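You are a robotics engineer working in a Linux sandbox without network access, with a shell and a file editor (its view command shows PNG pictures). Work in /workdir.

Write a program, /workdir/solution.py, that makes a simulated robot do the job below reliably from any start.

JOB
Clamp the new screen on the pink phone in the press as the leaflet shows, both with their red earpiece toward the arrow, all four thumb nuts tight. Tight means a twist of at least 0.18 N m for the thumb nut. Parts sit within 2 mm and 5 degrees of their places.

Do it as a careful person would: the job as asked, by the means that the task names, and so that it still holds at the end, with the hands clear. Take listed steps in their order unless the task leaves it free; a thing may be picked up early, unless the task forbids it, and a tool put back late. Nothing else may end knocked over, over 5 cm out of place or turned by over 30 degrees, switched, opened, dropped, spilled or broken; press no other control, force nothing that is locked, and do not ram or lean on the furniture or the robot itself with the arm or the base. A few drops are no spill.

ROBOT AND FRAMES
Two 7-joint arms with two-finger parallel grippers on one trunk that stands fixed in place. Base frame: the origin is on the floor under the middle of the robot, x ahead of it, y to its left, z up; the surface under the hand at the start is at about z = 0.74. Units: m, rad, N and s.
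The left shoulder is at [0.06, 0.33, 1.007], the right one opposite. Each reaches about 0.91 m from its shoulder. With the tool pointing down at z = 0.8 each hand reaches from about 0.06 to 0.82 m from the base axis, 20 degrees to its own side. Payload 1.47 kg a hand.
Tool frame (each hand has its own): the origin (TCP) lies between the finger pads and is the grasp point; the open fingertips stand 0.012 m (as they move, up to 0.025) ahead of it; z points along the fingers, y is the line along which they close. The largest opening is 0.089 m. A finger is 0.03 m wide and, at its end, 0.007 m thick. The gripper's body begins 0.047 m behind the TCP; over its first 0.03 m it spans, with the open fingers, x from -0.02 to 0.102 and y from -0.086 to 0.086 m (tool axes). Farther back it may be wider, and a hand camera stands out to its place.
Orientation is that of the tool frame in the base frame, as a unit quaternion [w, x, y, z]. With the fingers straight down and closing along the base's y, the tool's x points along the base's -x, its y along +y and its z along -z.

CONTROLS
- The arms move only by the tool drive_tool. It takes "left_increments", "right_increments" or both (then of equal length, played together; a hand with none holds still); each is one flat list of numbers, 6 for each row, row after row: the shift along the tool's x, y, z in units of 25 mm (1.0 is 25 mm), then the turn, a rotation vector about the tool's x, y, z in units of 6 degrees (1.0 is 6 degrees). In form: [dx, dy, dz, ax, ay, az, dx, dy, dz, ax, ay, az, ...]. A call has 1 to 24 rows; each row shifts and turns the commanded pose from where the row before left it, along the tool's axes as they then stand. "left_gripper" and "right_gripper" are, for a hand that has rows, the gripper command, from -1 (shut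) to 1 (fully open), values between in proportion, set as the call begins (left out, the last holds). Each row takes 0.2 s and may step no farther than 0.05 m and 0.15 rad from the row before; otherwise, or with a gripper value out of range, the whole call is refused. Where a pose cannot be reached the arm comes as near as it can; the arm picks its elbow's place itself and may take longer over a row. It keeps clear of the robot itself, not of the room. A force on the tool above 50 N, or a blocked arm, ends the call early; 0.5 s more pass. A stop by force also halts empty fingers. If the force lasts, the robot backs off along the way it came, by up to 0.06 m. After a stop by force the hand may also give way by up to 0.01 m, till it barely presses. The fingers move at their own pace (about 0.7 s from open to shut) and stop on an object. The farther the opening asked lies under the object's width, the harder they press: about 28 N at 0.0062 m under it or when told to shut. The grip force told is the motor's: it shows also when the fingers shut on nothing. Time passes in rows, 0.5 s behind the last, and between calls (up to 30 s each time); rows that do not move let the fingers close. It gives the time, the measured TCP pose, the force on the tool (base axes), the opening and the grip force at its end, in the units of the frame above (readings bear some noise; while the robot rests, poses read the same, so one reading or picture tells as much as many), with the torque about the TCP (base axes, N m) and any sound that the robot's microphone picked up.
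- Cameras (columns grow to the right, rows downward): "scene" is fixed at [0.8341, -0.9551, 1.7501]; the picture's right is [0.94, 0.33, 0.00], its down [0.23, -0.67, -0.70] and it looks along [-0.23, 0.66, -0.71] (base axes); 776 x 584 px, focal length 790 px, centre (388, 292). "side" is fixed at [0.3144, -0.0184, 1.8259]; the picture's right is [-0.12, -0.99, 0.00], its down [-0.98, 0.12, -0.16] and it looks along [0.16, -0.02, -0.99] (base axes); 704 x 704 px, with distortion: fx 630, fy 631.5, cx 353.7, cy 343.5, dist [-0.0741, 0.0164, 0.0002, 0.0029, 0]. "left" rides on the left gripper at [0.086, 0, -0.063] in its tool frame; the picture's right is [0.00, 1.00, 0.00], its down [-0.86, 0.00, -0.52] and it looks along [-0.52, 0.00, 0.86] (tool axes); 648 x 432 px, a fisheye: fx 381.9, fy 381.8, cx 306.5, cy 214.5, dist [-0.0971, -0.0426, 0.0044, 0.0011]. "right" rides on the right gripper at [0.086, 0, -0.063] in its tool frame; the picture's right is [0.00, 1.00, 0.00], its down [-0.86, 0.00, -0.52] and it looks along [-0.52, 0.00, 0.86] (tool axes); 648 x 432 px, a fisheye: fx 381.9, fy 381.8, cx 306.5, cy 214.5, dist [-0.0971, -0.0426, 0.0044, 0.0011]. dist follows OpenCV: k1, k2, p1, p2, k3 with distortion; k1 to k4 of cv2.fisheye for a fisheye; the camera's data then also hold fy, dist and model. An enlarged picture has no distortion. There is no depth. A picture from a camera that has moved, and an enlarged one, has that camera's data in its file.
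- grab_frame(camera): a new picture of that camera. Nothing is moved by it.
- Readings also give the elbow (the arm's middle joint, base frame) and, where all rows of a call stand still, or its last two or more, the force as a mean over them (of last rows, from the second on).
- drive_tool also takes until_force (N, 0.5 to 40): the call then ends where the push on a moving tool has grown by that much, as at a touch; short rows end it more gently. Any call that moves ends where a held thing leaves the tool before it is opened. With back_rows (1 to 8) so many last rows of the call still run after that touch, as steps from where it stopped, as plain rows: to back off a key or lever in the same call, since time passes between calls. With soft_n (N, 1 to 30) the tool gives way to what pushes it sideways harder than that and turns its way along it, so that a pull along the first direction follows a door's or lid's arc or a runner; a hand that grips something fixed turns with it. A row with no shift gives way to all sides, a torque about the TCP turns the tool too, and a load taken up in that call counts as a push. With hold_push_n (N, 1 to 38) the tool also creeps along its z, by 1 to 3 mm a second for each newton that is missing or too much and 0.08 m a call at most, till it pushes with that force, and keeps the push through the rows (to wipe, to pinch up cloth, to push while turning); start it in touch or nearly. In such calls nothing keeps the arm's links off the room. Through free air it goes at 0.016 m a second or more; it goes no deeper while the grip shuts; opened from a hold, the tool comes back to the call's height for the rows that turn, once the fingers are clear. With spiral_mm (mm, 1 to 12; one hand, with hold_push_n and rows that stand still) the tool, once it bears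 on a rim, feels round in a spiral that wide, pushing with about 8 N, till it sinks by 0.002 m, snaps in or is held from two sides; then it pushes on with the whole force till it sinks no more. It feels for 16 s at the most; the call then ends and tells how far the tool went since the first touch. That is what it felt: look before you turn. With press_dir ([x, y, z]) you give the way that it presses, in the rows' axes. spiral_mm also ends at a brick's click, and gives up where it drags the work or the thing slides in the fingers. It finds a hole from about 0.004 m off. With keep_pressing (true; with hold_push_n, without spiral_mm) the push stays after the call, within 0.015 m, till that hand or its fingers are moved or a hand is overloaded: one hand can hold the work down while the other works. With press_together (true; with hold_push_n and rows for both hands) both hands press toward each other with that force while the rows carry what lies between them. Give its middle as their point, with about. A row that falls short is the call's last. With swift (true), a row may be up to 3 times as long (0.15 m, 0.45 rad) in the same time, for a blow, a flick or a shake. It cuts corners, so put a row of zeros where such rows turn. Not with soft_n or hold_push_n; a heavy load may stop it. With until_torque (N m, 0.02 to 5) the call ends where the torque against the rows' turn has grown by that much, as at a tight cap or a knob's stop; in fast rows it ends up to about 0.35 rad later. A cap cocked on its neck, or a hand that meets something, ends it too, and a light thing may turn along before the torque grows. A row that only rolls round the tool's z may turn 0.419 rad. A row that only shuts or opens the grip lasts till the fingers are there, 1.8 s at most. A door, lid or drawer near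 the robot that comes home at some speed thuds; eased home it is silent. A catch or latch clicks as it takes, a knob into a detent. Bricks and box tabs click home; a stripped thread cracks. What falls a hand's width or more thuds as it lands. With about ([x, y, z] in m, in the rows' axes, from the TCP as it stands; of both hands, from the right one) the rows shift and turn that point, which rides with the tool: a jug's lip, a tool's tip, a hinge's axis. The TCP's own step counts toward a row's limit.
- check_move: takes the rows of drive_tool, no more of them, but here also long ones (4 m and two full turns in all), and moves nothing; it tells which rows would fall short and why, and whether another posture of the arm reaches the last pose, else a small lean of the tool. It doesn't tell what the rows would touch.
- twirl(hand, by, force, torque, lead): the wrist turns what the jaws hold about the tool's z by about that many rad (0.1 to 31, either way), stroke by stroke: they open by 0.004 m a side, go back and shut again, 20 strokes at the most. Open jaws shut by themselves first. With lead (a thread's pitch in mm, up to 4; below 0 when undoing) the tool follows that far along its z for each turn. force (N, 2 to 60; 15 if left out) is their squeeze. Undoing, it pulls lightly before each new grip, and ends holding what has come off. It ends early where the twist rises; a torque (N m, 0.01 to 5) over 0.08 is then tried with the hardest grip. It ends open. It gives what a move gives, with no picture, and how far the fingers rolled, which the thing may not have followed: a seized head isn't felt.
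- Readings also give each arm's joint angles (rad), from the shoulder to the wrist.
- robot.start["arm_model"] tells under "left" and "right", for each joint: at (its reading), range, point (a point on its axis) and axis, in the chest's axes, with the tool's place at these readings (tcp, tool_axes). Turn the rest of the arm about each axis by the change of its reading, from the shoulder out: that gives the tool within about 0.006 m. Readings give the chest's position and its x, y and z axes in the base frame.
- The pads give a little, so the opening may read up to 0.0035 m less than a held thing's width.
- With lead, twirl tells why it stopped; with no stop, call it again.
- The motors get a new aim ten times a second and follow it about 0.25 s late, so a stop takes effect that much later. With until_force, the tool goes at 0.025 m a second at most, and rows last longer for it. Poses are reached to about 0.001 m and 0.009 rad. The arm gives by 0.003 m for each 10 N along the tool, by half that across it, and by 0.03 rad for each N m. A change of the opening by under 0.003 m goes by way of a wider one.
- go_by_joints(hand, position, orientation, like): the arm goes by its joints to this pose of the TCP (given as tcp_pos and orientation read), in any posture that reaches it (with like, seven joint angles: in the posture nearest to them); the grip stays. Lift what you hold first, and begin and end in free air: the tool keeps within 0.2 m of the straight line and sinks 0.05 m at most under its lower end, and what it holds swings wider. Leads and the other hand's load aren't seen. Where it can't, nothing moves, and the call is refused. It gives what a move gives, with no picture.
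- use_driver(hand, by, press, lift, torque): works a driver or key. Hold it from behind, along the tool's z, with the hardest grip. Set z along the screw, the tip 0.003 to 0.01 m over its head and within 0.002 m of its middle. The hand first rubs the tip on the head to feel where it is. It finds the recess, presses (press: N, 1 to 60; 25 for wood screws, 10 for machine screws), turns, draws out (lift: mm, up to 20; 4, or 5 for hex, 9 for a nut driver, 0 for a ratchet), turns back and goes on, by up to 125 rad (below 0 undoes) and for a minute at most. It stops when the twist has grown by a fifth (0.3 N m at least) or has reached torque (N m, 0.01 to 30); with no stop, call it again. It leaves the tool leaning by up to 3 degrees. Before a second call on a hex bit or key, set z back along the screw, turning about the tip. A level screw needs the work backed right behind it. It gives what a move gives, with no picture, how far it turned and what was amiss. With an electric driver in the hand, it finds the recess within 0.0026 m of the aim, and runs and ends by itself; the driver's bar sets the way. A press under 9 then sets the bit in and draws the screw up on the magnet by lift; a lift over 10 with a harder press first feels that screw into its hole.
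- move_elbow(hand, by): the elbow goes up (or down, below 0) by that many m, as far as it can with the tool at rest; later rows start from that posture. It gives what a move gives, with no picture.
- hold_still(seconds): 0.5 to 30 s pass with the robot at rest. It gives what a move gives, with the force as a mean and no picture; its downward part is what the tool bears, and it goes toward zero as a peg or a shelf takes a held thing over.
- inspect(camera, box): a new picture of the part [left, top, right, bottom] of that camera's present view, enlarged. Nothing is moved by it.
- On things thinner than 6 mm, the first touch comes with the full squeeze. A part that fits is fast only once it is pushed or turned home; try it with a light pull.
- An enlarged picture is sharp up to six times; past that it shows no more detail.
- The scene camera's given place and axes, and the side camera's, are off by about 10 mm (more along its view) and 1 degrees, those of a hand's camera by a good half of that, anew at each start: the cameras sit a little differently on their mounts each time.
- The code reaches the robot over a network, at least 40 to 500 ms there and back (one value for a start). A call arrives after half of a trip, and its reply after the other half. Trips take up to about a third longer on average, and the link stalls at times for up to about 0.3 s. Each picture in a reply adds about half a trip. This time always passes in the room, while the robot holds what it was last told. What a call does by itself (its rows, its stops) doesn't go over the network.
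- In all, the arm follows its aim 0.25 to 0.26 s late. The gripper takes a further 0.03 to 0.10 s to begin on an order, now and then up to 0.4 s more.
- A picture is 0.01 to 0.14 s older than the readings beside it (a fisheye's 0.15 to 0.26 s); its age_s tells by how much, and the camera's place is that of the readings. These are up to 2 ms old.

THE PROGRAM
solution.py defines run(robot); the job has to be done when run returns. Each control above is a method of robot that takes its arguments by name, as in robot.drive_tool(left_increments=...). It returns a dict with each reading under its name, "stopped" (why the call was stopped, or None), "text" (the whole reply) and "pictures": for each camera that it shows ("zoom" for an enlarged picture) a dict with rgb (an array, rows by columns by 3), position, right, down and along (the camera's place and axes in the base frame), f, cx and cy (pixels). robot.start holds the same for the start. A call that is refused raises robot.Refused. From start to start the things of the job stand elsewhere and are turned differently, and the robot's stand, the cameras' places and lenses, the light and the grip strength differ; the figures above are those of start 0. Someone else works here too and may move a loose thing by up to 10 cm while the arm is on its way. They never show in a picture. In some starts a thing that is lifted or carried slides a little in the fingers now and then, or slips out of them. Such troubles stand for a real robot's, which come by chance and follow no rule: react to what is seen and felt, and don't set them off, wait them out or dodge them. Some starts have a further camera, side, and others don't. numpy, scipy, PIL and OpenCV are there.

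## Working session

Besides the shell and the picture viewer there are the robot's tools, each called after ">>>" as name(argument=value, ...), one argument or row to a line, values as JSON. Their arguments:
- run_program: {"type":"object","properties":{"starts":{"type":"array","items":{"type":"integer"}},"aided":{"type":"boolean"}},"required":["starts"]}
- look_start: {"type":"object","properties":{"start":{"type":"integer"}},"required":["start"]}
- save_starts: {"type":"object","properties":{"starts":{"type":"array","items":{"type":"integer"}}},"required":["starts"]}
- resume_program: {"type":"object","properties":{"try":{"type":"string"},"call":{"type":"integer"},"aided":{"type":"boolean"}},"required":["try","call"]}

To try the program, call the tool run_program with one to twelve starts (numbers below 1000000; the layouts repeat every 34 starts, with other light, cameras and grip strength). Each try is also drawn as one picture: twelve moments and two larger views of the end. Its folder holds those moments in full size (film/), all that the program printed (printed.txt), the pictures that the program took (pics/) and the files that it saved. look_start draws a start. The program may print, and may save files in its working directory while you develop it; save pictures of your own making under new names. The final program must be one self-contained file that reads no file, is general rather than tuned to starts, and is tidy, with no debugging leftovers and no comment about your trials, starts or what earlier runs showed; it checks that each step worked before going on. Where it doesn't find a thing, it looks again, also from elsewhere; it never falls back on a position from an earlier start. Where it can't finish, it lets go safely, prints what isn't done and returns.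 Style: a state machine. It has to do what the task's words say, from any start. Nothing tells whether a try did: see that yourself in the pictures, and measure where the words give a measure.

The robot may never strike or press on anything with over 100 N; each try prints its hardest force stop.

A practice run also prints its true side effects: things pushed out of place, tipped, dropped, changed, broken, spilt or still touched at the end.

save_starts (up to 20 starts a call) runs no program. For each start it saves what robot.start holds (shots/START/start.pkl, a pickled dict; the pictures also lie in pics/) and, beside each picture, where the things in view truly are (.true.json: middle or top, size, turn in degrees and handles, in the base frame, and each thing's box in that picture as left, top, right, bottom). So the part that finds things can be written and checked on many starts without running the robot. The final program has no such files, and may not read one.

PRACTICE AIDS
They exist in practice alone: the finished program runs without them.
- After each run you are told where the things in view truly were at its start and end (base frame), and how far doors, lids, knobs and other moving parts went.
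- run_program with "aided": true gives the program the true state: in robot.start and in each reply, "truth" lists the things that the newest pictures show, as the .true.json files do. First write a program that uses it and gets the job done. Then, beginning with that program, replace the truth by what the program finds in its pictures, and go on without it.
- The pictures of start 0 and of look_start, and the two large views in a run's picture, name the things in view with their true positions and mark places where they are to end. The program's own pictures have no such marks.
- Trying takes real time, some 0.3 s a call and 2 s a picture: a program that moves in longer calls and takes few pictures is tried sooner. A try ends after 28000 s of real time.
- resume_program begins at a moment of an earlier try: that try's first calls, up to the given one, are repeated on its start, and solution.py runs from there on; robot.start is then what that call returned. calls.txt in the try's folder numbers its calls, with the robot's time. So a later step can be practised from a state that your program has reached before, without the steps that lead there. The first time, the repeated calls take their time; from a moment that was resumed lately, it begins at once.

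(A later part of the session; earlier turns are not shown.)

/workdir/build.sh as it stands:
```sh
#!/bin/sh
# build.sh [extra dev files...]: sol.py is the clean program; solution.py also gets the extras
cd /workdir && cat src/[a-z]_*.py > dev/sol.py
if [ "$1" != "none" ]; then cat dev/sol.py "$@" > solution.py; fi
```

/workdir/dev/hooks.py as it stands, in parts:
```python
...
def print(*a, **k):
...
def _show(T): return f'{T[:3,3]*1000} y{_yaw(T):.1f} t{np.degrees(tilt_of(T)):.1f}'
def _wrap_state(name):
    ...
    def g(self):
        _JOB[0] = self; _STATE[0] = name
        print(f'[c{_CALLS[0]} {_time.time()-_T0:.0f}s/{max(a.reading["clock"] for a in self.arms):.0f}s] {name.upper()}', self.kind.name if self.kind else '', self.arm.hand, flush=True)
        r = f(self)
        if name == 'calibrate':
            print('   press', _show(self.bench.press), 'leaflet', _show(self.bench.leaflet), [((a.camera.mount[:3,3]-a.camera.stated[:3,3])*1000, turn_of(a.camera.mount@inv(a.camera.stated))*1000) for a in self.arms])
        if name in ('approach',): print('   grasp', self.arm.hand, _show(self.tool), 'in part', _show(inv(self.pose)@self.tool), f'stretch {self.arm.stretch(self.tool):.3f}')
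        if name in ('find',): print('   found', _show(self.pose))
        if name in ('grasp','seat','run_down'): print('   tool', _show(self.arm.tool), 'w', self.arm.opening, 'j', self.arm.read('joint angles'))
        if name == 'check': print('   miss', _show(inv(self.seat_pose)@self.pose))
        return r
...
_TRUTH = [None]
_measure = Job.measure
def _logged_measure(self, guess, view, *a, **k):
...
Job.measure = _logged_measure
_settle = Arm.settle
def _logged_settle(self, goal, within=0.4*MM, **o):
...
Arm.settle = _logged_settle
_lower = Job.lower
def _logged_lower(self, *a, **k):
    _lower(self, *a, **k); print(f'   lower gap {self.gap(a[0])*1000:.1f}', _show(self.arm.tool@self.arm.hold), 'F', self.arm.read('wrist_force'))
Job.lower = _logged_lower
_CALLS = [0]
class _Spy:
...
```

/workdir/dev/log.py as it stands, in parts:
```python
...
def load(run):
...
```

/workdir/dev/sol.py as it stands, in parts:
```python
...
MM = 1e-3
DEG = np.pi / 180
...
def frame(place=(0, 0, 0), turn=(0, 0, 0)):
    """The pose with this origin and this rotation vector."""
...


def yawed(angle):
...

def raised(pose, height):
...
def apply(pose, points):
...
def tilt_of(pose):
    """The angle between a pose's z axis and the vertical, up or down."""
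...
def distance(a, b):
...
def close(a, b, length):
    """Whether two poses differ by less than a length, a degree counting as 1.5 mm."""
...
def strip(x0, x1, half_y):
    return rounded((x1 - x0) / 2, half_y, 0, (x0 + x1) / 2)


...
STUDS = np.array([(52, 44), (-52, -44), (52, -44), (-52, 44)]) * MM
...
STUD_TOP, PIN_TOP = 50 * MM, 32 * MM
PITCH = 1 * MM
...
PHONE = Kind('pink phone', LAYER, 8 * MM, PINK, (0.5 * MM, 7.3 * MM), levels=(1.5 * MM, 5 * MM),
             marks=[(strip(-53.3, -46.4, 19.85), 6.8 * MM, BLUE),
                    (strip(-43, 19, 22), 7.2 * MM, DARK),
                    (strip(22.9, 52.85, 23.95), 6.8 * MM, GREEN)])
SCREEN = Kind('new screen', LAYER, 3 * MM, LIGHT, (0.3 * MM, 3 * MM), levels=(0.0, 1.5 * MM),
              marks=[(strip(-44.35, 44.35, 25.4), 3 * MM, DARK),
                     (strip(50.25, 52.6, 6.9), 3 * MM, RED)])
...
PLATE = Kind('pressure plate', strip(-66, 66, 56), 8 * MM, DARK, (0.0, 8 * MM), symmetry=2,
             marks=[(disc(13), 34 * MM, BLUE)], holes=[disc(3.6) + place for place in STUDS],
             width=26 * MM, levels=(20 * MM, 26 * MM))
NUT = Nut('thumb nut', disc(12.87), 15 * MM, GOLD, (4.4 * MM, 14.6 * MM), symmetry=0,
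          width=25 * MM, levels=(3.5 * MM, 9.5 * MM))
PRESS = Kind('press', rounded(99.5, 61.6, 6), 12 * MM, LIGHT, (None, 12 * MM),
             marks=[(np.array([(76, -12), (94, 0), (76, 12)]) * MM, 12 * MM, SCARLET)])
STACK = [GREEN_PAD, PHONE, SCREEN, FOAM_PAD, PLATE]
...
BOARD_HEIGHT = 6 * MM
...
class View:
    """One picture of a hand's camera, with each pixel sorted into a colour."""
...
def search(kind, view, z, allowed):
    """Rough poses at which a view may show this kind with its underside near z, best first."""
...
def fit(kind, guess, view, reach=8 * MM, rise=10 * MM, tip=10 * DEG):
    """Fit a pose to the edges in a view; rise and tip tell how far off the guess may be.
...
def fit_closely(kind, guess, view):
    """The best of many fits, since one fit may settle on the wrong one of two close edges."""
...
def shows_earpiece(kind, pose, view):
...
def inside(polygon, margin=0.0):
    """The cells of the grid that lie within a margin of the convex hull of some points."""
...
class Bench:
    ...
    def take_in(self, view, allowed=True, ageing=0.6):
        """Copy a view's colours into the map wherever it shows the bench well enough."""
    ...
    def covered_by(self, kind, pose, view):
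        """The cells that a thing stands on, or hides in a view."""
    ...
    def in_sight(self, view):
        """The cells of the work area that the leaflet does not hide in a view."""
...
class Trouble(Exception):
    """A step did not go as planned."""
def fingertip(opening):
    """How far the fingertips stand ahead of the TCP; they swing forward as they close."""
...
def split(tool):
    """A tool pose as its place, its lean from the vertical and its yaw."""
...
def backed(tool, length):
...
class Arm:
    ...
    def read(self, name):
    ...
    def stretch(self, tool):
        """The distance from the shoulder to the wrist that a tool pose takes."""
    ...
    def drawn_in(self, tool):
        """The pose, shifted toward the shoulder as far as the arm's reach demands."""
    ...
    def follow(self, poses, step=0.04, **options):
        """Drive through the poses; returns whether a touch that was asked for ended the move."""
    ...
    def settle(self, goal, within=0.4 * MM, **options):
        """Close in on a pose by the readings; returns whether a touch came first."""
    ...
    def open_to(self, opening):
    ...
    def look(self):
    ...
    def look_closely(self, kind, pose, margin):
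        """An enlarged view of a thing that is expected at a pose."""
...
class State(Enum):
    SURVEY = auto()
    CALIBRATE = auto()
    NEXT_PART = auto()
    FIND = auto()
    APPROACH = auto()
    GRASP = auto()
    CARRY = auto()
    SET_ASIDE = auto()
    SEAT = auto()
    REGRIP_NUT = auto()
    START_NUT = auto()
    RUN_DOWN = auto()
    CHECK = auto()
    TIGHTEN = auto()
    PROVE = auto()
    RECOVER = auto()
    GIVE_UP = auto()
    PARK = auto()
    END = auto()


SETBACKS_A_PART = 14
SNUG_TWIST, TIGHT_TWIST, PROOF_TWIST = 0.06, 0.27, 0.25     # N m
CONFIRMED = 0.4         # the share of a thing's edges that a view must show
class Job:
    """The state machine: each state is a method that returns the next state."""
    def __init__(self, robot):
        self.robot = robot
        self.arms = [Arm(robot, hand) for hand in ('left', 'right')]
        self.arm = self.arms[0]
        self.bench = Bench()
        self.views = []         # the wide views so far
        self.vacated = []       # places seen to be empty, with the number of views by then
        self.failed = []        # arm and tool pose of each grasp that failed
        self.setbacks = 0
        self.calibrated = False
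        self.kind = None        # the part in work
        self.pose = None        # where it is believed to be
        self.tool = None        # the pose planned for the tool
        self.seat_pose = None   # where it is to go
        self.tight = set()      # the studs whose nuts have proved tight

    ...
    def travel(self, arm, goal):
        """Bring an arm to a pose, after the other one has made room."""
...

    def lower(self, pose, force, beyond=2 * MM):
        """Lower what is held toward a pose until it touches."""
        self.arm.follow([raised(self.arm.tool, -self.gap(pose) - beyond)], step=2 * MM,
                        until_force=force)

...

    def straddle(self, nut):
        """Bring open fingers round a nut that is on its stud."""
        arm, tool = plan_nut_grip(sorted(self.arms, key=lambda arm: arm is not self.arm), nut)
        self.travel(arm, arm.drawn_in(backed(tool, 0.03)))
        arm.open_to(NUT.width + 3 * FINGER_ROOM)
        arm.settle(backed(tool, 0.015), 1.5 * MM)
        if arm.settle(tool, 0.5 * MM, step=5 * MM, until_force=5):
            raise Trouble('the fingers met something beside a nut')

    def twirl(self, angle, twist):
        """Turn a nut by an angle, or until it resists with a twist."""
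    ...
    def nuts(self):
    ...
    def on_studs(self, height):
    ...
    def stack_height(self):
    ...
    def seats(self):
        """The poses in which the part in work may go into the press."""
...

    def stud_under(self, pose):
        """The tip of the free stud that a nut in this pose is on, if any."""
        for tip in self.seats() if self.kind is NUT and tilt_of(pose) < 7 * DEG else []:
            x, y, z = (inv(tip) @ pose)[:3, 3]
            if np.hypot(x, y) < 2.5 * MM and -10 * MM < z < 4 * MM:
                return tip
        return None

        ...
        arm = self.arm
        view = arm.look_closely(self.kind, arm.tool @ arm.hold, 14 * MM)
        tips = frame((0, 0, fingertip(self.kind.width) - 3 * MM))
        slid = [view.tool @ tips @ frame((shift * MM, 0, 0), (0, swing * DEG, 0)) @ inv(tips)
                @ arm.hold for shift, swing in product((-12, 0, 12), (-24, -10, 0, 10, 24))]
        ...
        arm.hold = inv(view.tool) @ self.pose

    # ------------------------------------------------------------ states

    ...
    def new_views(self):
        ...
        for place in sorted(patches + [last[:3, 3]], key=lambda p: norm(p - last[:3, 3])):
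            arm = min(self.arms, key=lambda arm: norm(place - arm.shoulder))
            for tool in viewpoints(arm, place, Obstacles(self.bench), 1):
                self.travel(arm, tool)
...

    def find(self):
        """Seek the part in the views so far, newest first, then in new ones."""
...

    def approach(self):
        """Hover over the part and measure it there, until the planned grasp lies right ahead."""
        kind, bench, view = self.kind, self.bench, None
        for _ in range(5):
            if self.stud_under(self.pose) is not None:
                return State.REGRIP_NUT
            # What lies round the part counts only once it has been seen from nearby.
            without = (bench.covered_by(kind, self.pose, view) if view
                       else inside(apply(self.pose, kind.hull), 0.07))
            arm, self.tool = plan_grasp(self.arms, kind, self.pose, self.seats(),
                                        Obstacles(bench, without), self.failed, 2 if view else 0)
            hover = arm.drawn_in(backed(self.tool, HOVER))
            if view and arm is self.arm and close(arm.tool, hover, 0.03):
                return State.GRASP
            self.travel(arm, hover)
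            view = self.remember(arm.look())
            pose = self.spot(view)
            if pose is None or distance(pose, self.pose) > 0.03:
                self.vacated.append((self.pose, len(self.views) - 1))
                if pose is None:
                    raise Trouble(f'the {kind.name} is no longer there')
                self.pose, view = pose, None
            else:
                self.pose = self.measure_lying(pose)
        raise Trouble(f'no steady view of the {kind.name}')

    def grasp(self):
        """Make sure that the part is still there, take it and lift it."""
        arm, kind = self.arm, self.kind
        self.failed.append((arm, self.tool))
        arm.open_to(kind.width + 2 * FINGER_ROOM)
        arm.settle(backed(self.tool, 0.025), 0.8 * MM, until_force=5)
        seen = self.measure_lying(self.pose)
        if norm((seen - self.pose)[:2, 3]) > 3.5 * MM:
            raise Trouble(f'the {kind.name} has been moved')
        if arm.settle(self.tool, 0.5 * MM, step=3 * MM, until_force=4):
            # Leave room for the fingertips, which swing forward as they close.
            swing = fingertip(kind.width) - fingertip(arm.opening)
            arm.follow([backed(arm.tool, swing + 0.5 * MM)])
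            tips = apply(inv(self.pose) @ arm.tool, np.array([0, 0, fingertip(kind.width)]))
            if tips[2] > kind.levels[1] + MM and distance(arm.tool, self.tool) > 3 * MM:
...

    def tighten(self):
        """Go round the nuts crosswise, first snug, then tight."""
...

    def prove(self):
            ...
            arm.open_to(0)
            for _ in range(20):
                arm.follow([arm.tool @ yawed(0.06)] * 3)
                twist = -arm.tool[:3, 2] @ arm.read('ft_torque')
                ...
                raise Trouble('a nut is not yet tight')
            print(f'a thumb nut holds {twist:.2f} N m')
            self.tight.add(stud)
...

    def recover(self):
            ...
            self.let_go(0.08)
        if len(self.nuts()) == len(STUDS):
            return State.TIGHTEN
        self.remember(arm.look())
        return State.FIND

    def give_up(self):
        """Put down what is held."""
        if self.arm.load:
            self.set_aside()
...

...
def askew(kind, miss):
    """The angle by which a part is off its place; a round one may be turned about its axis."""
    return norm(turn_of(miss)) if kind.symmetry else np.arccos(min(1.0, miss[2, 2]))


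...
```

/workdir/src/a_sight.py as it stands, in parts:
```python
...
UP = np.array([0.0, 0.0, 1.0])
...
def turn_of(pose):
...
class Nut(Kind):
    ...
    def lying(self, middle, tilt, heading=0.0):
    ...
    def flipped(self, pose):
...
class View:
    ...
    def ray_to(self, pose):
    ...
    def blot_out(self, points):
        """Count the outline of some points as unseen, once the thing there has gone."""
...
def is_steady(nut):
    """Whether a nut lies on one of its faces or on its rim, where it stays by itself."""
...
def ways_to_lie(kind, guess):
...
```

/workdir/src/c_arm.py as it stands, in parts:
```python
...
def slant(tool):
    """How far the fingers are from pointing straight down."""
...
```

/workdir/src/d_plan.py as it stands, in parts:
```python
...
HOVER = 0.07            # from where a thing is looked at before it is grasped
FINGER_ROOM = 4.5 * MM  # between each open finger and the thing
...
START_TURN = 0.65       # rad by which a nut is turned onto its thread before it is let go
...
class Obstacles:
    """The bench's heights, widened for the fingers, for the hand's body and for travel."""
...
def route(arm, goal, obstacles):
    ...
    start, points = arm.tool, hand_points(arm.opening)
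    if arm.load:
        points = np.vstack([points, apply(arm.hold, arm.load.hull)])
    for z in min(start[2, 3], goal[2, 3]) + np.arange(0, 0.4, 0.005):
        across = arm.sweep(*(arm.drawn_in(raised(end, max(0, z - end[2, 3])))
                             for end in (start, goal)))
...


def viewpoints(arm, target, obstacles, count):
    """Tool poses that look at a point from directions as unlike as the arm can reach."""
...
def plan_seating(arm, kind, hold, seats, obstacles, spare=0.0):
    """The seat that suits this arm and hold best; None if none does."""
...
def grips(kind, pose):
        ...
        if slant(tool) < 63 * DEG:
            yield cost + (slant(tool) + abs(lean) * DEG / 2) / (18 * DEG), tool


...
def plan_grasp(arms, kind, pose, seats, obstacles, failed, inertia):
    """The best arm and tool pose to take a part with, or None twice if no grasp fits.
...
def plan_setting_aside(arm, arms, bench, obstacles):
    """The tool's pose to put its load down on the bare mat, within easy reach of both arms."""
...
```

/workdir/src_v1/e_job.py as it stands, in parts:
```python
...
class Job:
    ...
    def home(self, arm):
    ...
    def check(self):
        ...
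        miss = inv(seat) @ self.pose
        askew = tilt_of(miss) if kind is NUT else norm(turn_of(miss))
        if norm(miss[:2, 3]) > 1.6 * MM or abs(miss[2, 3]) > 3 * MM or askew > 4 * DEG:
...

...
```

```bash
cd /workdir && python3 - <<'E'
p='src/d_plan.py'; s=open(p).read()
def rep(a,b):
    global s
    assert s.count(a)==1,(s.count(a),a)
    s=s.replace(a,b)
def between(a,b,new):
    global s
    i=s.index(a); j=s.index(b,i) if b else len(s)
    s=s[:i]+new+s[j:]
rep("yield cost + (slant(tool) + abs(lean) * DEG / 2) / (18 * DEG), tool","yield cost + abs(lean) / 18 + slant(tool) / (36 * DEG), tool")
open(p,'w').write(s)

p='src/e_job.py'; s=open(p).read()
rep("    REGRIP_NUT = auto()\n","")
rep("SETBACKS_A_PART = 14","SETBACKS_A_PART = 20")
rep("0.06, 0.27, 0.25 ","0.06, 0.27, 0.26 ")
rep("        self.vacated = []       # places seen to be empty, with the number of views by then\n","")
between("    def lower(self","    def straddle(",'''    def go_and_face(self, place):
        """Point the nearer hand's camera at a place, from another side after each setback."""
        arm = min(self.arms, key=lambda arm: norm(place - arm.shoulder))
        tools = viewpoints(arm, place, Obstacles(self.bench), 1 + self.setbacks % 3)
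        if tools:
            self.travel(arm, tools[self.setbacks % len(tools)])
        return bool(tools)

    def gap(self, pose):
        """How far what is held is above a pose."""
        return (self.arm.tool @ self.arm.hold)[2, 3] - pose[2, 3]

    def lower(self, way, force):
        """Lower what is held until it touches."""
        self.arm.follow([raised(self.arm.tool, -way)], step=2 * MM, until_force=force)

    def press_down(self, poses, force, **options):
        down = (-self.arm.tool[2, :3]).tolist()
        self.arm.follow(poses, hold_push_n=force, press_dir=down, **options)

    def let_go(self, back=0.06):
        """Open the fingers a little and draw back along them."""
        arm = self.arm
        arm.open_to(self.kind.width + 2 * FINGER_ROOM)
        arm.follow([arm.drawn_in(backed(arm.tool, length)) for length in (0.015, back)], step=0.02)

    def get_clear(self):
        """Lift the hand from the work, and let go of what does not come along."""
        arm = self.arm
        if arm.load:
            lift = np.clip(self.bench.z + STUD_TOP + 0.012 - (arm.tool @ arm.hold)[2, 3], 0, 0.04)
            if not arm.follow([arm.drawn_in(raised(arm.tool, lift))], step=5 * MM, until_force=15):
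                return
        if self.kind and arm.tool[2, 3] < self.bench.z + 0.13:
            self.let_go(0.08)

''')
between("    def stud_under(","    # ------------------------------------------------------------ states",'''    def is_on_stud(self):
        """Whether the part in work is an upright nut on a free stud, which is then its seat."""
        for tip in self.seats() if self.kind is NUT and tilt_of(self.pose) < 7 * DEG else []:
            x, y, z = (inv(tip) @ self.pose)[:3, 3]
            if np.hypot(x, y) < 2.5 * MM and -10 * MM < z < 4 * MM:
                self.seat_pose = tip
                return True
        return False

    # ------------------------------------------------------------ looking

    def remember(self, view):
        self.bench.take_in(view, self.bench.in_sight(view) if self.calibrated else True)
        self.views.append(view)
        return view

    def forget_part(self, views):
        """Take the part in work out of views that show it where it no longer is."""
        points = apply(self.pose, self.kind.hull)
        middle = points.mean(0)
        for view in views:
            view.blot_out(middle + (points - middle) * (1 + 6 * MM / self.kind.radius))

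    def spot(self, view):
        """Where a view shows the part in work, on the bench or astray on the press.

        Of several, the one near the place where it was last known counts.
        """
        kind, bench = self.kind, self.bench
        levels = [(BOARD_HEIGHT / 2 if kind in (NUT, PLATE) else 10 * MM, bench.in_sight(view))]
        if self.pose is not None and view is self.views[-1]:
            on_press = inside(apply(bench.press, PRESS.hull), kind.radius)
            for nut in self.nuts():
                on_press &= ~bench.covered_by(NUT, nut, view)
            levels.append((max(self.stack_height() + 3 * MM, PIN_TOP), on_press))
        found = []
        for level, allowed in levels:
            for score, rough in search(kind, view, bench.z + level, allowed):
                pose, share = fit(kind, rough, view, 10 * MM, 5 * MM, 5 * DEG)
                away = 0 if self.pose is None else norm((rough - self.pose)[:2, 3])
                if (share > 0.3 and score + share > 1.2) or (kind is NUT and score > 0.85):
                    found.append((score + share - 10 * max(0.0, away - 0.02),
                                  rough if kind is NUT else pose))
        return max(found, key=lambda item: item[0])[1] if found else None

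    def measure_lying(self, guess):
        """How the part lies near a guess, and the share of its edges that confirm it."""
        kind = self.kind
        view = self.arm.look_closely(kind, guess, 12 * MM)
        pose, share = measure(kind, guess, ways_to_lie(kind, guess), view)
        if kind is NUT:
            # A view tells a small thing's distance poorly, but nothing lies below the bench.
            ray, sunk = view.ray_to(pose), self.bench.z - apply(pose, NUT.hull)[:, 2].min()
            tilt = tilt_of(pose)
            tilt = np.round(tilt / (90 * DEG)) * 90 * DEG if is_steady(pose) else tilt
            heading = np.arctan2(pose[1, 2], pose[0, 2]) * (np.sin(tilt) > 0.01)
            pose = NUT.lying(NUT.middle(pose) + ray / ray[2] * max(0.0, sunk), tilt, heading)
        return pose, share

    def measure_hold(self):
        """See how the part sits in the fingers, where it may have slid or swung."""
        arm, kind = self.arm, self.kind
        view = arm.look_closely(kind, arm.tool @ arm.hold, 14 * MM)
        tips = frame((0, 0, fingertip(kind.width) - 3 * MM))
        holds = [tips @ frame((shift * MM, 0, 0), (0, swing * DEG, 0)) @ inv(tips) @ arm.hold
                 for shift, swing in product((-1, 0, 1) * np.array(5 if kind is NUT else 12),
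                                             (-24, -10, 0, 10, 24))]
        holds += [NUT.flipped(arm.hold)] * (kind is NUT)
        pose, share = measure(kind, view.tool @ arm.hold, view.tool @ holds, view)
        if share < CONFIRMED:
            raise Trouble(f'the {kind.name} does not show clearly in the fingers')
        self.pose, arm.hold = pose, inv(view.tool) @ pose

''')
between("            arm = min(self.arms, key=lambda arm: norm(place - arm.shoulder))\n            for tool in viewpoints","    def find(",'''            if self.go_and_face(place):
                yield self.remember(self.arm.look())

''')
between("    def approach(","    def tighten(",'''    def approach(self):
        """Hover over the part and measure it there, until the planned grasp lies right ahead."""
        kind, bench, view = self.kind, self.bench, None
        for attempt in range(6):
            # What lies round the part counts only once it has been seen from nearby.
            without = (bench.covered_by(kind, self.pose, view) if view
                       else inside(apply(self.pose, kind.hull), 0.07))
            arm, self.tool = plan_grasp(self.arms, kind, self.pose, self.seats(),
                                        Obstacles(bench, without), self.failed,
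                                        attempt ** 2 + 1 if view else 0)
            if arm:
                hover = arm.drawn_in(backed(self.tool, HOVER))
                if view and arm is self.arm and close(arm.tool, hover, 0.03):
                    return State.GRASP
                self.failed.append((arm, self.tool))
                self.travel(arm, hover)
                self.failed.pop()
            elif view or not self.go_and_face(self.pose[:3, 3]):
                raise Trouble(f'the {kind.name} lies where no grasp fits')
            view = self.remember(self.arm.look())
            rough = self.spot(view)
            if rough is not None and norm(kind.middle(rough) - kind.middle(self.pose)) > 0.03:
                self.forget_part(self.views[:-1])
                self.pose, view = rough, None
                continue
            pose, share = self.measure_lying(self.pose if rough is None else rough)
            if share < (0.62 if rough is None or kind is NUT else CONFIRMED):
                self.forget_part(self.views)
                raise Trouble(f'the {kind.name} is no longer there')
            self.pose = pose
            if self.is_on_stud():
                self.setbacks += 1
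                return State.RUN_DOWN
        raise Trouble(f'no steady view of the {kind.name}')

    def grasp(self):
        """Make sure that the part is still there, take it and lift it."""
        arm, kind = self.arm, self.kind
        self.failed.append((arm, self.tool))
        arm.open_to(kind.width + 2 * FINGER_ROOM)
        arm.settle(backed(self.tool, 0.025), 0.8 * MM, until_force=5)
        view = arm.look_closely(kind, self.pose, 12 * MM)
        seen, share = fit_closely(kind, self.pose, view)
        shift = np.cross(kind.middle(seen) - kind.middle(self.pose), view.ray_to(seen))
        if share < 0.2 or (share > 0.5 and norm(shift) > 3.5 * MM):
            self.forget_part(self.views)
            raise Trouble(f'the {kind.name} has been moved')
        if arm.settle(self.tool, 0.5 * MM, step=3 * MM, until_force=4):
            # Leave room for the fingertips, which swing forward as they close.
            swing = fingertip(kind.width) - fingertip(arm.opening)
            arm.follow([backed(arm.tool, swing + 0.5 * MM)])
            short = kind.middle(inv(arm.tool) @ self.pose)[2] - fingertip(kind.width)
            if short > MM and distance(arm.tool, self.tool) > 3 * MM:
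                raise Trouble(f'the fingers met something beside the {kind.name}')
        arm.open_to(0)
        if abs(arm.opening - kind.width) > 4 * MM:
            raise Trouble(f'the fingers did not close on the {kind.name}')
        arm.load, arm.hold = kind, inv(arm.tool) @ self.pose
        self.forget_part(self.views)
        lifted = raised(arm.tool, 0.008)
        clear = backed(lifted, 0.017 + 0.05 * np.sin(slant(lifted)))
        if arm.follow([arm.drawn_in(lifted), arm.drawn_in(clear)], step=5 * MM, until_force=15):
            arm.open_to(kind.width + 2 * FINGER_ROOM)
            raise Trouble(f'the {kind.name} is held fast')
        self.failed.pop()
        return State.CARRY

    def carry(self):
        """Decide by the hold whether the part can go straight to the press."""
        arm = self.arm
        try:
            self.measure_hold()
        except Trouble:
            return State.SET_ASIDE
        self.seat_pose = plan_seating(arm, self.kind, arm.hold, self.seats(), Obstacles(self.bench))
        return State.SET_ASIDE if self.seat_pose is None else State.SEAT

    def set_aside(self):
        """Put the part down where either hand can take it anew."""
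        arm = self.arm
        self.setbacks += 1
        tool = plan_setting_aside(arm, self.arms, self.bench, Obstacles(self.bench))
        self.travel(arm, raised(tool, 0.03))
        self.lower(0.038, 4)
        self.pose = arm.tool @ arm.hold
        self.let_go()
        return State.APPROACH

    def seat(self):
        """Line the part up just over the pins or studs, and lower it home."""
        arm, kind, seat = self.arm, self.kind, self.seat_pose
        entry = self.bench.z + (STUD_TOP if kind in (PLATE, NUT) else PIN_TOP) - seat[2, 3]
        self.travel(arm, raised(seat, entry + 0.012) @ inv(arm.hold))
        self.measure_hold()
        for _ in range(3):
            if plan_seating(arm, kind, arm.hold, [seat], Obstacles(self.bench)) is None:
                self.setbacks += 1
                return State.CARRY
            arm.settle(raised(seat, entry + 3 * MM) @ inv(arm.hold), 0.3 * MM, until_force=4)
            self.measure_hold()
            miss = inv(seat) @ self.pose
            if norm(miss[:2, 3]) < 0.8 * MM and askew(kind, miss) * kind.radius < 1 * MM:
                break
        self.lower(self.gap(seat) + 2.5 * MM, 4 if kind is NUT else 5)
        for way in ({'soft_n': 1.5}, {'spiral_mm': 3}) if kind is not NUT else ():
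            if self.gap(seat) > 1.8 * MM:
                self.press_down([arm.tool] * 8, 6, **way)
                self.measure_hold()
        if abs(self.gap(seat)) > 3.5 * MM:
            raise Trouble(f'the {kind.name} does not go into its place')
        if kind is NUT:
            return State.START_NUT
        self.let_go()
        return State.CHECK

    def start_nut(self):
        """Press and turn the nut onto its thread, and try it with a light pull."""
        arm = self.arm
        self.press_down([arm.tool], 5)
        axis = frame((arm.tool @ arm.hold)[:3, 3])
        self.press_down([axis @ yawed(-turn) @ inv(axis) @ arm.tool
                         for turn in np.linspace(0, START_TURN, 6)[1:]], 4)
        if self.gap(self.seat_pose) < -4 * MM:
            arm.hold = NUT.flipped(arm.hold)
            raise Trouble('the nut slides over the thread, so it is upside down')
        self.pose = arm.tool @ arm.hold
        if not arm.follow([raised(arm.tool, 9 * MM)], step=1 * MM, until_force=7):
            raise Trouble('the nut has not caught its thread')
        self.let_go(0.03)
        return State.RUN_DOWN

    def run_down(self):
        """Turn the nut down, but not onto the plate: one nut alone would tip it."""
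        nut = raised(self.seat_pose, min(0.0, (self.pose - self.seat_pose)[2, 3]))
        way = nut[2, 3] - self.bench.z - self.stack_height()
        self.straddle(nut)
        self.twirl((way - 0.7 * MM) / PITCH * 2 * np.pi, SNUG_TWIST)
        self.let_go()
        return State.CHECK

    def check(self):
        """Look whether the part sits in its place."""
        kind, seat = self.kind, self.seat_pose
        place = raised(seat, self.bench.z + self.stack_height() - seat[2, 3])
        others = [raised(place, z * MM) for z in (6, 12, 18)] + [NUT.flipped(place)] * (kind is NUT)
        view = self.arm.look_closely(kind, place, 12 * MM)
        self.pose, share = measure(kind, place, others, view)
        miss = inv(place) @ self.pose
        if (share < CONFIRMED or norm(miss[:2, 3]) > 1.7 * MM or miss[2, 3] > 3 * MM
                or askew(kind, miss) > 4.5 * DEG):
            raise Trouble(f'the {kind.name} does not sit right')
        if kind in (PHONE, SCREEN) and not shows_earpiece(kind, self.pose, view):
            raise Trouble(f'the {kind.name} shows no earpiece toward the arrow')
        self.bench.fitted.append((kind, place))
        print(f'the {kind.name} is in place')
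        return State.NEXT_PART

''')
between("            for _ in range(20):\n","            print(f'a thumb nut holds",'''            for _ in range(24):
                arm.follow([arm.tool @ yawed(0.05)] * 3)
                twist = -arm.tool[:3, 2] @ arm.read('ft_torque')
                if twist >= PROOF_TWIST:
                    break
            else:
                self.setbacks += 5
                raise Trouble('a nut is not yet tight')
''')
between("        if arm.load:\n            lift = np.clip(self.bench.z + STUD_TOP + 0.012 - (arm.tool @ arm.hold)[2, 3], 0, 0.04)\n            if not arm.follow([arm.drawn_in(raised(arm.tool, lift))], step=5 * MM, until_force=15):\n                return State.CARRY","        if len(self.nuts()) == len(STUDS):\n            return State.TIGHTEN\n        self.remember",'''        self.get_clear()
        if arm.load:
            return State.CARRY
''')
rep('''        """Put down what is held."""
''','''        """Let go, and put down what is held."""
        self.get_clear()
''')
rep("np.arccos(min(1.0, miss[2, 2]))","tilt_of(miss)")
open(p,'w').write(s)

p='dev/hooks.py'; s=open(p).read()
between("_measure = Job.measure","_settle = Arm.settle",'''_measure = measure
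def measure(kind, guess, others, view):
    t0 = _time.time(); pose, share = _measure(kind, guess, others, view); t = ''; self = _JOB[0]
    if _TRUTH[0]:
        mid = apply(pose, np.array([0, 0, kind.hull[:, 2].max() / 2]))
        c = [x for x in _TRUTH[0] if kind.name in x['name']]
        if c:
            x = min(c, key=lambda x: norm(mid - x['centre'])); t = f"err {(mid-x['centre'])*1000} truth y{x['yaw']} t{x['tilt']}"
    h = inv(view.tool) @ pose
    print(f'   measure #{view.number}', _show(pose), f'share {share:.2f} {_time.time()-t0:.0f}s', t, f'hold {kind.middle(h)*1000} lean {np.degrees(np.arctan2(h[0,2],-h[2,2])):.0f}' if self.arm.load else '')
    return pose, share
''')
between("_lower = Job.lower","_CALLS = [0]",'''_lower = Job.lower
def _logged_lower(self, *a, **k):
    _lower(self, *a, **k); print(f'   lower gap {self.gap(self.seat_pose)*1000 if _STATE[0] == "seat" else 0:.1f}', _show(self.arm.tool@self.arm.hold), 'tool', _show(self.arm.tool), 'j', self.arm.read('joint angles'))
Job.lower = _logged_lower
''')
rep("if name in ('approach',): print('   grasp', self.arm.hand, _show(self.tool), 'in part', _show(inv(self.pose)@self.tool), f'stretch {self.arm.stretch(self.tool):.3f}')",
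    "if name in ('approach',) and r is State.GRASP: h = inv(self.tool) @ self.pose; print('   grasp', self.arm.hand, _show(self.tool), f'lean {np.degrees(np.arcsin(self.tool[2,0])):.0f} hold {self.kind.middle(h)*1000} lean {np.degrees(np.arctan2(h[0,2],-h[2,2])):.0f} stretch {self.arm.stretch(self.tool):.3f}')")
rep("            return r\n        return g","""            if _STATE[0] == 'prove' and name == 'drive_tool' and len(k) == 1 and len(list(k.values())[0]) == 18:
                h = list(k)[0].split('_')[0]; print(f'      step T {r[h + "_ft_torque"]} j7 {r[h + "_joint angles"][6]} w {r[h + "_opening"]}')
            return r
        return g""")
open(p,'w').write(s)
E
cat > dev/resume.py <<'E'


# ================================================================ resume hook
def _resume(robot, run_name, upto, fitted, nuts, state, hand='right', **extra):
    L = []
    with open(f'/workdir/runs/{run_name}/views.pkl', 'rb') as f:
        while len(L) <= upto:
            try: L.append(_pk.load(f))
            except EOFError: break
    st = dict(_pk.load(open(f'/workdir/shots/{int(run_name.split("start")[1]) % 34}/start.pkl', 'rb'))); now = robot.start
    for k in now:
        if k != 'pictures' or len(now[k]) >= 3: st[k] = now[k]
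    spy = _Spy(robot); spy.start = st
    J = Job(spy); _JOB[0] = J; e = L[-1]; B = J.bench
    B.press, B.leaflet = e['press'], e['leaflet']; B.z = B.press[2, 3]
    cams = {a.hand: a.camera for a in J.arms}
    for x in L: cams[x['hand']].__dict__.update(x['camera'])
    J.calibrated = True; last = None
    kinds = {k.name: k for k in STACK + [NUT]}
    for x in L:
        if x['pic'].get('model') == 'fisheye':
            pic = dict(x['pic'], rgb=cv2.imdecode(x['png'], 1)); v = View(pic, cams[x['hand']], x['place'], x['opening'])
            J.views.append(v); B.take_in(v, ageing=1.0 if x['state'] in ('survey', 'calibrate') else 0.6)
        if x['state'] == 'grasp': J.kind, J.pose = kinds[x['kind']], x['pose']; J.forget_part(J.views)
    for k in STACK[:fitted]:
        J.kind = k; B.fitted.append((k, J.seats()[0]))
    places = J.on_studs(J.stack_height())
    for x in L:
        if x['state'] == 'check' and x['kind'] == 'thumb nut' and len(J.nuts()) < nuts:
            p = min(places, key=lambda p: distance(p, x['pose']))
            if not any(p is q for q in J.nuts()): B.fitted.append((NUT, p))
    J.arm = [a for a in J.arms if a.hand == hand][0]
    J.kind = (STACK + [NUT] * 5)[len(B.fitted)]; J.pose = e['pose']
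    if extra.get('load'): J.arm.load, J.arm.hold = J.kind, e['hold']
    _N[0] = len(L)
    return J
def _go(J, state, stop=lambda J, s: False):
    while state is not State.END and not stop(J, state):
        try:
            state = getattr(J, state.name.lower())()
        except (Trouble, J.robot.Refused) as trouble:
            print(f'{state.name}: {trouble}'); J.setbacks += 1
            state = {State.GIVE_UP: State.PARK, State.PARK: State.END}.get(state, State.RECOVER)
        if J.setbacks > 10: print('TOO MANY'); break
    print(f'real {_time.time()-_T0:.0f}s calls {_CALLS[0]}')
E
./build.sh dev/hooks.py && python3 -c "import solution" && awk 'length>100' dev/sol.py; grep -n "levels\[\|\.top\b\|stud_under\|vacated\|NUT_LEAN\|REGRIP" dev/sol.py; sed -n 430,440p runs/013_start16/calls.txt; sed -n 330,338p runs/013_start11/calls.txt
```

```text
            tools = [frame((*place, bench.z), yaw * DEG * UP) @ leaning for yaw in range(0, 360, 15)]
430 915.6 s twirl
431 977.0 s twirl
432 978.5 s drive_tool
433 980.1 s drive_tool
434 981.4 s hold_still
435 981.7 s inspect
436 990.8 s drive_tool
437 992.1 s hold_still
438 992.4 s grab_frame
439 994.3 s hold_still
440 994.6 s inspect
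330 696.0 s drive_tool
331 697.0 s hold_still
332 697.1 s inspect
333 699.9 s drive_tool
334 701.0 s drive_tool
335 702.6 s drive_tool
336 703.7 s hold_still
337 703.7 s grab_frame
338 711.1 s drive_tool
```

```bash
cd /workdir && python3 - <<'E'
p='src/e_job.py'; s=open(p).read()
a='''                or askew(kind, miss) > 4.5 * DEG):
'''
s=s.replace(a,a+'''            if share >= CONFIRMED and self.is_on_stud():
                self.setbacks += 1
                return State.RUN_DOWN
''')
open(p,'w').write(s)
p='src/d_plan.py'; s=open(p).read()
s=s.replace("            tools = [frame((*place, bench.z), yaw * DEG * UP) @ leaning for yaw in range(0, 360, 15)]","            tools = [frame((*place, bench.z), k * 15 * DEG * UP) @ leaning for k in range(24)]")
open(p,'w').write(s)
E
cd runs; for s in 16 11 4; do echo == $s; grep -n "nut is in place\|left the fingers\|no grasp" 013_start$s/trace.txt | head -8; done; sed -n '/^\[c3[5-9][0-9] /,+12p' 013_start4/trace.txt | cut -c1-170 | sed -n 1,50p; cd ../dev; python3 - <<'E'
from log import *
for r,a,b in (('013_start16',98,103),('013_start11',77,83),('013_start4',84,100),('013_start12',53,58)):
    print(r,[(e['n'],e['state'],e['hand']) for e in load(r)[a:b]])
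E
sed -n 208,211p ../runs/013_start12/calls.txt; sed -n 368,378p ../runs/013_start4/calls.txt
```

```text
== 16
66:SEAT: the new screen has left the fingers
198:the thumb nut is in place
215:SEAT: the thumb nut has left the fingers
266:the thumb nut is in place
280:APPROACH: the thumb nut lies where no grasp fits
305:APPROACH: the thumb nut lies where no grasp fits
318:APPROACH: the thumb nut lies where no grasp fits
325:APPROACH: the thumb nut lies where no grasp fits
== 11
42:SEAT: the pink phone has left the fingers
181:the thumb nut is in place
211:SEAT: the thumb nut has left the fingers
250:the thumb nut is in place
282:the thumb nut is in place
330:the thumb nut is in place
== 4
111:GRASP: the pressure plate has left the fingers
165:the thumb nut is in place
182:SEAT: the thumb nut has left the fingers
213:the thumb nut is in place
230:SEAT: the thumb nut has left the fingers
261:the thumb nut is in place
267:APPROACH: the thumb nut lies where no grasp fits
272:APPROACH: the thumb nut lies where no grasp fits
[c354 732s/829s] CARRY thumb nut left
   measure #91 [ 502.71 -112.3   771.03] y2.5 t0.4 share 0.85 err [ 0.75 -0.34 -0.47] truth y151.0 t0 hold [ 0.58 -0.12 32.77] y-42.1 t0.3
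[c356 735s/830s] SEAT thumb nut left
   measure #92 [536.78  42.31 802.25] y4.3 t0.8 share 0.89 err [ 0.84 -0.76 -0.26] truth y149.0 t0 hold [ 0.49 -0.03 32.75] y-46.4 t0.7
   settle 4 calls [-0.02  0.21 -0.29] [ 3.73 -0.66 -2.73] 
   measure #93 [536.7   42.61 793.15] y-0.7 t0.4 share 0.89 err [ 0.68 -0.34  0.65] truth y145.0 t1 hold [ 1.    0.03 32.37] y-45.4 t0.5
      call 366 drive_tool {'until_force': 4} ['TOUCH'] [0.5356, 0.0434, 0.8225] F [-0.8, -0.2, 1.0] T [-0.03, -0.03, -0.01] w 0.0251
   lower gap 0.3 [536.55  42.33 790.15] y-0.7 t0.5 F [-0.8, -0.2, 1.0]
   tool [535.6  43.4 822.5] y-46.2 t0.8 w 0.0251 j [0.99, 0.504, -0.499, 1.873, 0.323, 0.831, -0.48]
[c366 748s/843s] START_NUT thumb nut left
      call 367 drive_tool {'hold_push_n': 5} [] [0.5357, 0.0434, 0.8225] F [-0.5, 1.2, 3.9] T [0.02, 0.03, -0.04] w 0.0251
      call 368 drive_tool {'hold_push_n': 4} [] [0.5359, 0.0429, 0.822] F [-2.5, 0.2, 4.5] T [0.0, 0.09, 0.02] w 0.0241
      call 369 drive_tool {'until_force': 3} ['TOUCH'] [0.5358, 0.0428, 0.8222] F [0.9, 0.5, -0.7] T [-0.04, 0.0, 0.01] w 0.0241
[c369 752s/847s] RUN_DOWN thumb nut left
      call 370 twirl {'by': 31.0, 'torque': 0.06} ['fingers rolled: 17.977', 'strokes: 7'] [0.536, 0.0431, 0.8201] F [0.6, 0.0, -0.1] T [0.01, -0.03, -0.02] w 0.0374
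      call 371 twirl {'by': 14.096499581874458, 'torque': 0.06} ['fingers rolled: 14.102', 'strokes: 6'] [0.5355, 0.0432, 0.8177] F [-0.1, -0.8, 0.3] T [-0.02, -0.01, -0.
   tool [534.9  43.8 878.4] y-124.2 t1.4 w 0.0343 j [0.072, 0.403, 0.524, 1.843, -0.227, 0.935, -1.475]
[c373 835s/974s] CHECK thumb nut left
   measure #94 [535.97  42.66 784.6 ] y2.1 t0.8 share 0.92 err [-0.06 -0.44  0.1 ] truth y79.0 t0 
the thumb nut is in place
   miss [-0.28 -0.04 -5.24] y1.8 t0.8
[c375 838s/976s] NEXT_PART thumb nut left
[c375 838s/976s] FIND thumb nut left
   found [ 880.44 -140.43  732.55] y-5.2 t20.1
[c375 839s/976s] APPROACH thumb nut left
APPROACH: the thumb nut lies where no grasp fits
[c375 839s/976s] RECOVER thumb nut left
[c377 842s/979s] FIND thumb nut left
   found [ 880.44 -140.43  732.55] y-5.2 t20.1
[c377 844s/979s] APPROACH thumb nut left
APPROACH: the thumb nut lies where no grasp fits
[c377 844s/979s] RECOVER thumb nut left
[c379 846s/983s] FIND thumb nut left
   found [ 880.44 -140.43  732.55] y-5.2 t20.1
[c379 848s/983s] APPROACH thumb nut left
APPROACH: the thumb nut lies where no grasp fits
[c379 849s/983s] RECOVER thumb nut left
[c381 851s/987s] FIND thumb nut left
   found [ 880.44 -140.43  732.55] y-5.2 t20.1
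[c381 853s/987s] APPROACH thumb nut left
APPROACH: the thumb nut lies where no grasp fits
[c381 854s/987s] RECOVER thumb nut left
[c383 857s/991s] FIND thumb nut left
   found [ 880.44 -140.43  732.55] y-5.2 t20.1
[c383 859s/991s] APPROACH thumb nut left
APPROACH: the thumb nut lies where no grasp fits
[c383 860s/991s] RECOVER thumb nut left
[c385 863s/996s] FIND thumb nut left
   found [ 880.44 -140.43  732.55] y-5.2 t20.1
[c385 865s/996s] APPROACH thumb nut left
013_start16 [(98, 'seat', 'right'), (99, 'seat', 'right'), (100, 'check', 'right'), (101, 'approach', 'right'), (102, 'approach', 'right')]
013_start11 [(77, 'approach', 'right'), (78, 'grasp', 'right'), (79, 'carry', 'right'), (80, 'recover', 'right'), (81, 'approach', 'left'), (82, 'approach', 'left')]
013_start4 [(84, 'approach', 'right'), (85, 'grasp', 'right'), (86, 'carry', 'right'), (87, 'recover', 'right'), (88, 'approach', 'left'), (89, 'approach', 'left'), (90, 'grasp', 'left'), (91, 'carry', 'left'), (92, 'seat', 'left'), (93, 'seat', 'left'), (94, 'check', 'left'), (95, 'recover', 'left'), (96, 'recover', 'left'), (97, 'recover', 'left'), (98, 'recover', 'left'), (99, 'recover', 'left')]
013_start12 [(53, 'carry', 'right'), (54, 'seat', 'right'), (55, 'seat', 'right'), (56, 'seat', 'right'), (57, 'check', 'right')]
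208 373.6 s hold_still
209 373.9 s inspect
210 378.0 s drive_tool
211 380.5 s drive_tool
368 845.4 s drive_tool
369 847.0 s drive_tool
370 911.3 s twirl
371 971.5 s twirl
372 972.9 s drive_tool
373 974.4 s drive_tool
374 975.5 s hold_still
375 975.7 s inspect
376 979.2 s hold_still
377 979.4 s grab_frame
378 983.1 s hold_still
```

```bash
cd /workdir && cat > dev/cases.py <<'E'

def run(robot):
    t = robot.start['clock']; near = lambda x: abs(t - x) < 1.0
    def one_nut(n): return lambda J, s: len(J.nuts()) >= n
    if near(981.7):
        J = _resume(robot, '013_start16', 100, 5, 2, None); _go(J, State.NEXT_PART, one_nut(4))
    elif near(703.7):
        J = _resume(robot, '013_start11', 80, 5, 1, None); _go(J, State.FIND, one_nut(2))
    elif near(975.7):
        J = _resume(robot, '013_start4', 94, 5, 3, None, 'left'); J.pose = None; _go(J, State.NEXT_PART)
        if len(J.tight) == 4:
            print('SECOND ROUND'); J.tight = set(); _go(J, State.PROVE)
    elif near(378.0):
        J = _resume(robot, '013_start12', 55, 4, 0, None, load=True); arm = J.arm
        J.seat_pose = seat = min(J.seats(), key=lambda p: norm(turn_of(inv(p) @ J.pose)))
        J.measure_hold(); print('  gap', J.gap(seat))
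        for way in ({'soft_n': 1.5}, {'spiral_mm': 3}):
            if J.gap(seat) > 1.8 * MM:
                J.press_down([arm.tool] * 8, 6, **way); J.measure_hold(); print('  gap', J.gap(seat))
        J.let_go(); J.check()
    else: print('unknown moment', t)
E
./build.sh dev/hooks.py dev/resume.py dev/cases.py; python3 -c "import solution"
```

```text
(no output)
```

>>> resume_program(
  try="013_start11",
  call=337,
  aided=true,
)

```text
start 11: the program ran to its end; ended at 1002 s after 89 calls; force stops 0; side effects: none; picture: runs/014_start11/film.png
truly, at the start (base frame, m): green silicone pad middle [0.633, 0.307, 0.755], turned -92.0 degrees; open pink phone middle [0.725, 0.306, 0.757], turned -87.0 degrees; new screen middle [0.541, 0.308, 0.754], turned -92.0 degrees; yellow foam pad middle [0.565, -0.135, 0.757], turned -88.0 degrees; pressure plate middle [0.726, -0.055, 0.769], turned -119.0 degrees; thumb nut middle [0.431, -0.13, 0.747], turned -67.0 degrees; thumb nut middle [0.756, -0.218, 0.753], turned -161.0 degrees; thumb nut middle [0.841, -0.212, 0.747], turned -97.0 degrees; thumb nut middle [0.583, -0.311, 0.751], turned -60.0 degrees; long parts board middle [0.633, 0.307, 0.746], turned -91.0 degrees; square parts board middle [0.65, -0.175, 0.746], turned -90.0 degrees
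truly, at the end (base frame, m): green silicone pad middle [0.63, 0.095, 0.754], turned -90.0 degrees; open pink phone middle [0.631, 0.095, 0.761], turned -90.0 degrees; new screen middle [0.63, 0.095, 0.766], turned -90.0 degrees; yellow foam pad middle [0.63, 0.095, 0.772], turned -90.0 degrees; pressure plate middle [0.63, 0.095, 0.793], turned -90.0 degrees; thumb nut middle [0.431, -0.13, 0.747], turned -67.0 degrees; thumb nut middle [0.674, 0.043, 0.792], turned 125.0 degrees; thumb nut middle [0.586, 0.147, 0.792], turned 65.0 degrees; thumb nut middle [0.583, -0.311, 0.751], turned -60.0 degrees; long parts board middle [0.633, 0.307, 0.746], turned -91.0 degrees; leaflet middle [0.918, 0.084, 0.873], turned -90.0 degrees; square parts board middle [0.65, -0.175, 0.746], turned -90.0 degrees
GRASP: the thumb nut has left the fingers
real 611s calls 89
```

```bash
cd /workdir; ls runs | tail -2; cat runs/014*/trace.txt | cut -c1-230
```

```text
013_start8
014_start11
[c0 377s/704s] FIND thumb nut right
   found [490.    60.   743.03] y0.0 t0.0
[c0 377s/704s] APPROACH thumb nut right
   measure #82 [483.98  54.42 755.2 ] y-179.8 t179.7 share 0.91 6s err [0.   0.38 0.7 ] truth y111.0 t180 
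   measure #84 [484.72  54.81 753.55] y172.7 t178.9 share 0.91 6s err [ 0.76  0.67 -0.95] truth y111.0 t180 
   grasp right [474.78  46.34 766.06] y40.0 t120.0 lean 60 hold [-11.55  -0.    20.55] lean -120 stretch 0.358
[c12 417s/742s] GRASP thumb nut right
   settle 1 calls [-0.57 -0.34 -0.1 ] [ 1.89 -2.09 -1.67] 
   settle 3 calls [-0.34  0.49 -0.31] [ 1.89 -2.09 -1.67] 
   tool [435.3  13.  803.5] y40.3 t119.9 w 0.0244 j [0.084, 0.84, 0.738, 2.588, 0.206, -1.222, -0.565]
[c21 430s/766s] CARRY thumb nut right
   measure #86 [444.47  20.59 791.02] y179.9 t178.1 share 0.75 4s err [ 0.71 -0.41 -1.47] truth y109.0 t180 hold [-12.71   0.38  21.53] lean -121
[c23 435s/767s] SET_ASIDE thumb nut right
      call 25 drive_tool {'until_force': 4} ['TOUCH'] [0.4339, 0.0049, 0.7689] F [-1.0, 0.1, 0.2] T [-0.03, 0.0, -0.01] w 0.0244
   lower gap 0.0 [426.92  -2.29 754.92] y148.9 t101.4 tool [433.9   4.9 768.9] y44.8 t159.9 j [1.112, 0.691, -0.45, 1.703, 0.278, 1.175, -0.234]
[c27 446s/782s] APPROACH thumb nut right
   measure #88 [429.45   0.53 750.55] y142.8 t88.8 share 0.89 9s err [ 0.1   0.27 -1.3 ] truth y135.0 t90 
   grasp right [413.1  -15.5  770.33] y44.5 t120.0 lean 60 hold [-9.    0.   19.08] lean -30 stretch 0.283
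[c32 462s/790s] GRASP thumb nut right
   settle 2 calls [0.81 0.37 0.33] [2.03 0.03 1.78] 
   settle 2 calls [0.05 0.21 0.21] [-9.81  2.32 -0.78] 
      call 41 drive_tool {'until_force': 15} ['stopped in row 15 (right hand): the held thing left the tool; the commanded pose is now the measured one'] [0.384, -0.0463, 0.8037] F [-0.6, 0.2, 0.2] T [0.0, 0.0, -0.03] w 0.0
GRASP: the thumb nut has left the fingers
[c41 473s/813s] RECOVER thumb nut right
[c45 476s/817s] FIND thumb nut right
   found [420.   -12.   743.03] y0.0 t0.0
[c45 476s/817s] APPROACH thumb nut right
   measure #92 [422.31  -9.45 739.81] y11.0 t0.6 share 0.93 1s err [-0.63 -0.41  0.3 ] truth y157.0 t0 
   grasp right [422.51  -9.29 768.69] y40.0 t180.0 lean 0 hold [ 0.    0.   19.08] lean 0 stretch 0.408
[c50 486s/825s] GRASP thumb nut right
   settle 1 calls [ 0.18 -0.52  0.41] [ 6.32  0.17 -0.25] 
   settle 3 calls [-0.2  -0.06 -0.19] [-2.56  1.2   2.32] 
   tool [423.8  -9.4 793.5] y40.1 t179.7 w 0.0237 j [1.44, 0.428, -0.73, 2.164, 0.438, 0.696, -0.286]
[c59 494s/839s] CARRY thumb nut right
   measure #94 [423.22 -10.36 765.35] y-8.9 t1.2 share 0.85 3s err [-0.62 -0.33 -0.16] truth y151.0 t1 hold [-0.93  0.17 19.66] lean 1
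[c61 499s/840s] SEAT thumb nut right
   measure #95 [585.19 146.69 801.22] y35.8 t0.9 share 0.88 1s err [0.17 0.56 0.72] truth y-170.0 t1 hold [ 0.11  0.08 18.89] lean 0
   settle 5 calls [-0.02  0.31 -0.51] [ 0.63 -1.77  0.09] 
   measure #96 [585.73 146.93 792.43] y63.2 t1.1 share 0.82 2s err [ 0.64  0.05 -0.08] truth y-175.0 t0 hold [ 0.24  0.22 18.68] lean 1
      call 72 drive_tool {'until_force': 4} ['TOUCH'] [0.5857, 0.147, 0.8183] F [-0.8, -0.3, 0.4] T [0.02, -0.01, -0.02] w 0.0237
   lower gap 0.1 [586.35 147.08 790.13] y63.1 t1.1 tool [585.7 147.  818.3] y72.8 t179.2 j [0.934, 1.11, -0.459, 0.824, 0.422, 1.267, -0.681]
   tool [585.7 147.  818.3] y72.8 t179.2 w 0.0237 j [0.934, 1.11, -0.459, 0.824, 0.422, 1.267, -0.681]
[c72 517s/858s] START_NUT thumb nut right
      call 73 drive_tool {'hold_push_n': 5} [] [0.5857, 0.1469, 0.8183] F [0.2, -0.8, 1.9] T [0.0, 0.06, 0.02] w 0.0237
      call 74 drive_tool {'hold_push_n': 4} [] [0.5857, 0.147, 0.8181] F [1.5, -0.6, 3.3] T [0.0, 0.12, 0.01] w 0.0237
      call 75 drive_tool {'until_force': 7} ['TOUCH'] [0.5857, 0.147, 0.8182] F [1.0, 0.1, -0.9] T [0.03, 0.04, 0.04] w 0.0237
[c77 522s/865s] RUN_DOWN thumb nut right
   settle 1 calls [ 0.3  -1.03  0.2 ] [-4.95 -5.25 -0.21] 
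   settle 1 calls [ 0.35  0.01 -0.61] [ 3.61 -2.64 -0.21] 
      call 84 twirl {'by': 31.0, 'torque': 0.06} ['fingers rolled: 19.024', 'strokes: 7'] [0.586, 0.1465, 0.8164] F [-0.1, -0.5, -0.5] T [-0.02, -0.02, 0.0] w 0.0382
      call 85 twirl {'by': 13.642348501579015, 'torque': 0.06} ['fingers rolled: 13.648', 'strokes: 6'] [0.5857, 0.1468, 0.8145] F [-0.3, -0.2, 0.7] T [-0.01, 0.02, -0.04] w 0.0375
   tool [584.1 145.8 873.8] y-92.3 t179.1 w 0.0343 j [0.01, 0.398, 0.375, 1.829, -0.195, 0.941, -1.138]
[c87 609s/1001s] CHECK thumb nut left
   measure #97 [585.84 147.56 784.02] y36.2 t1.7 share 0.89 1s err [-0.19  0.33 -0.48] truth y65.0 t0 
the thumb nut is in place
   miss [ 0.4   0.67 -6.01] y6.2 t1.7
real 611s calls 89
```

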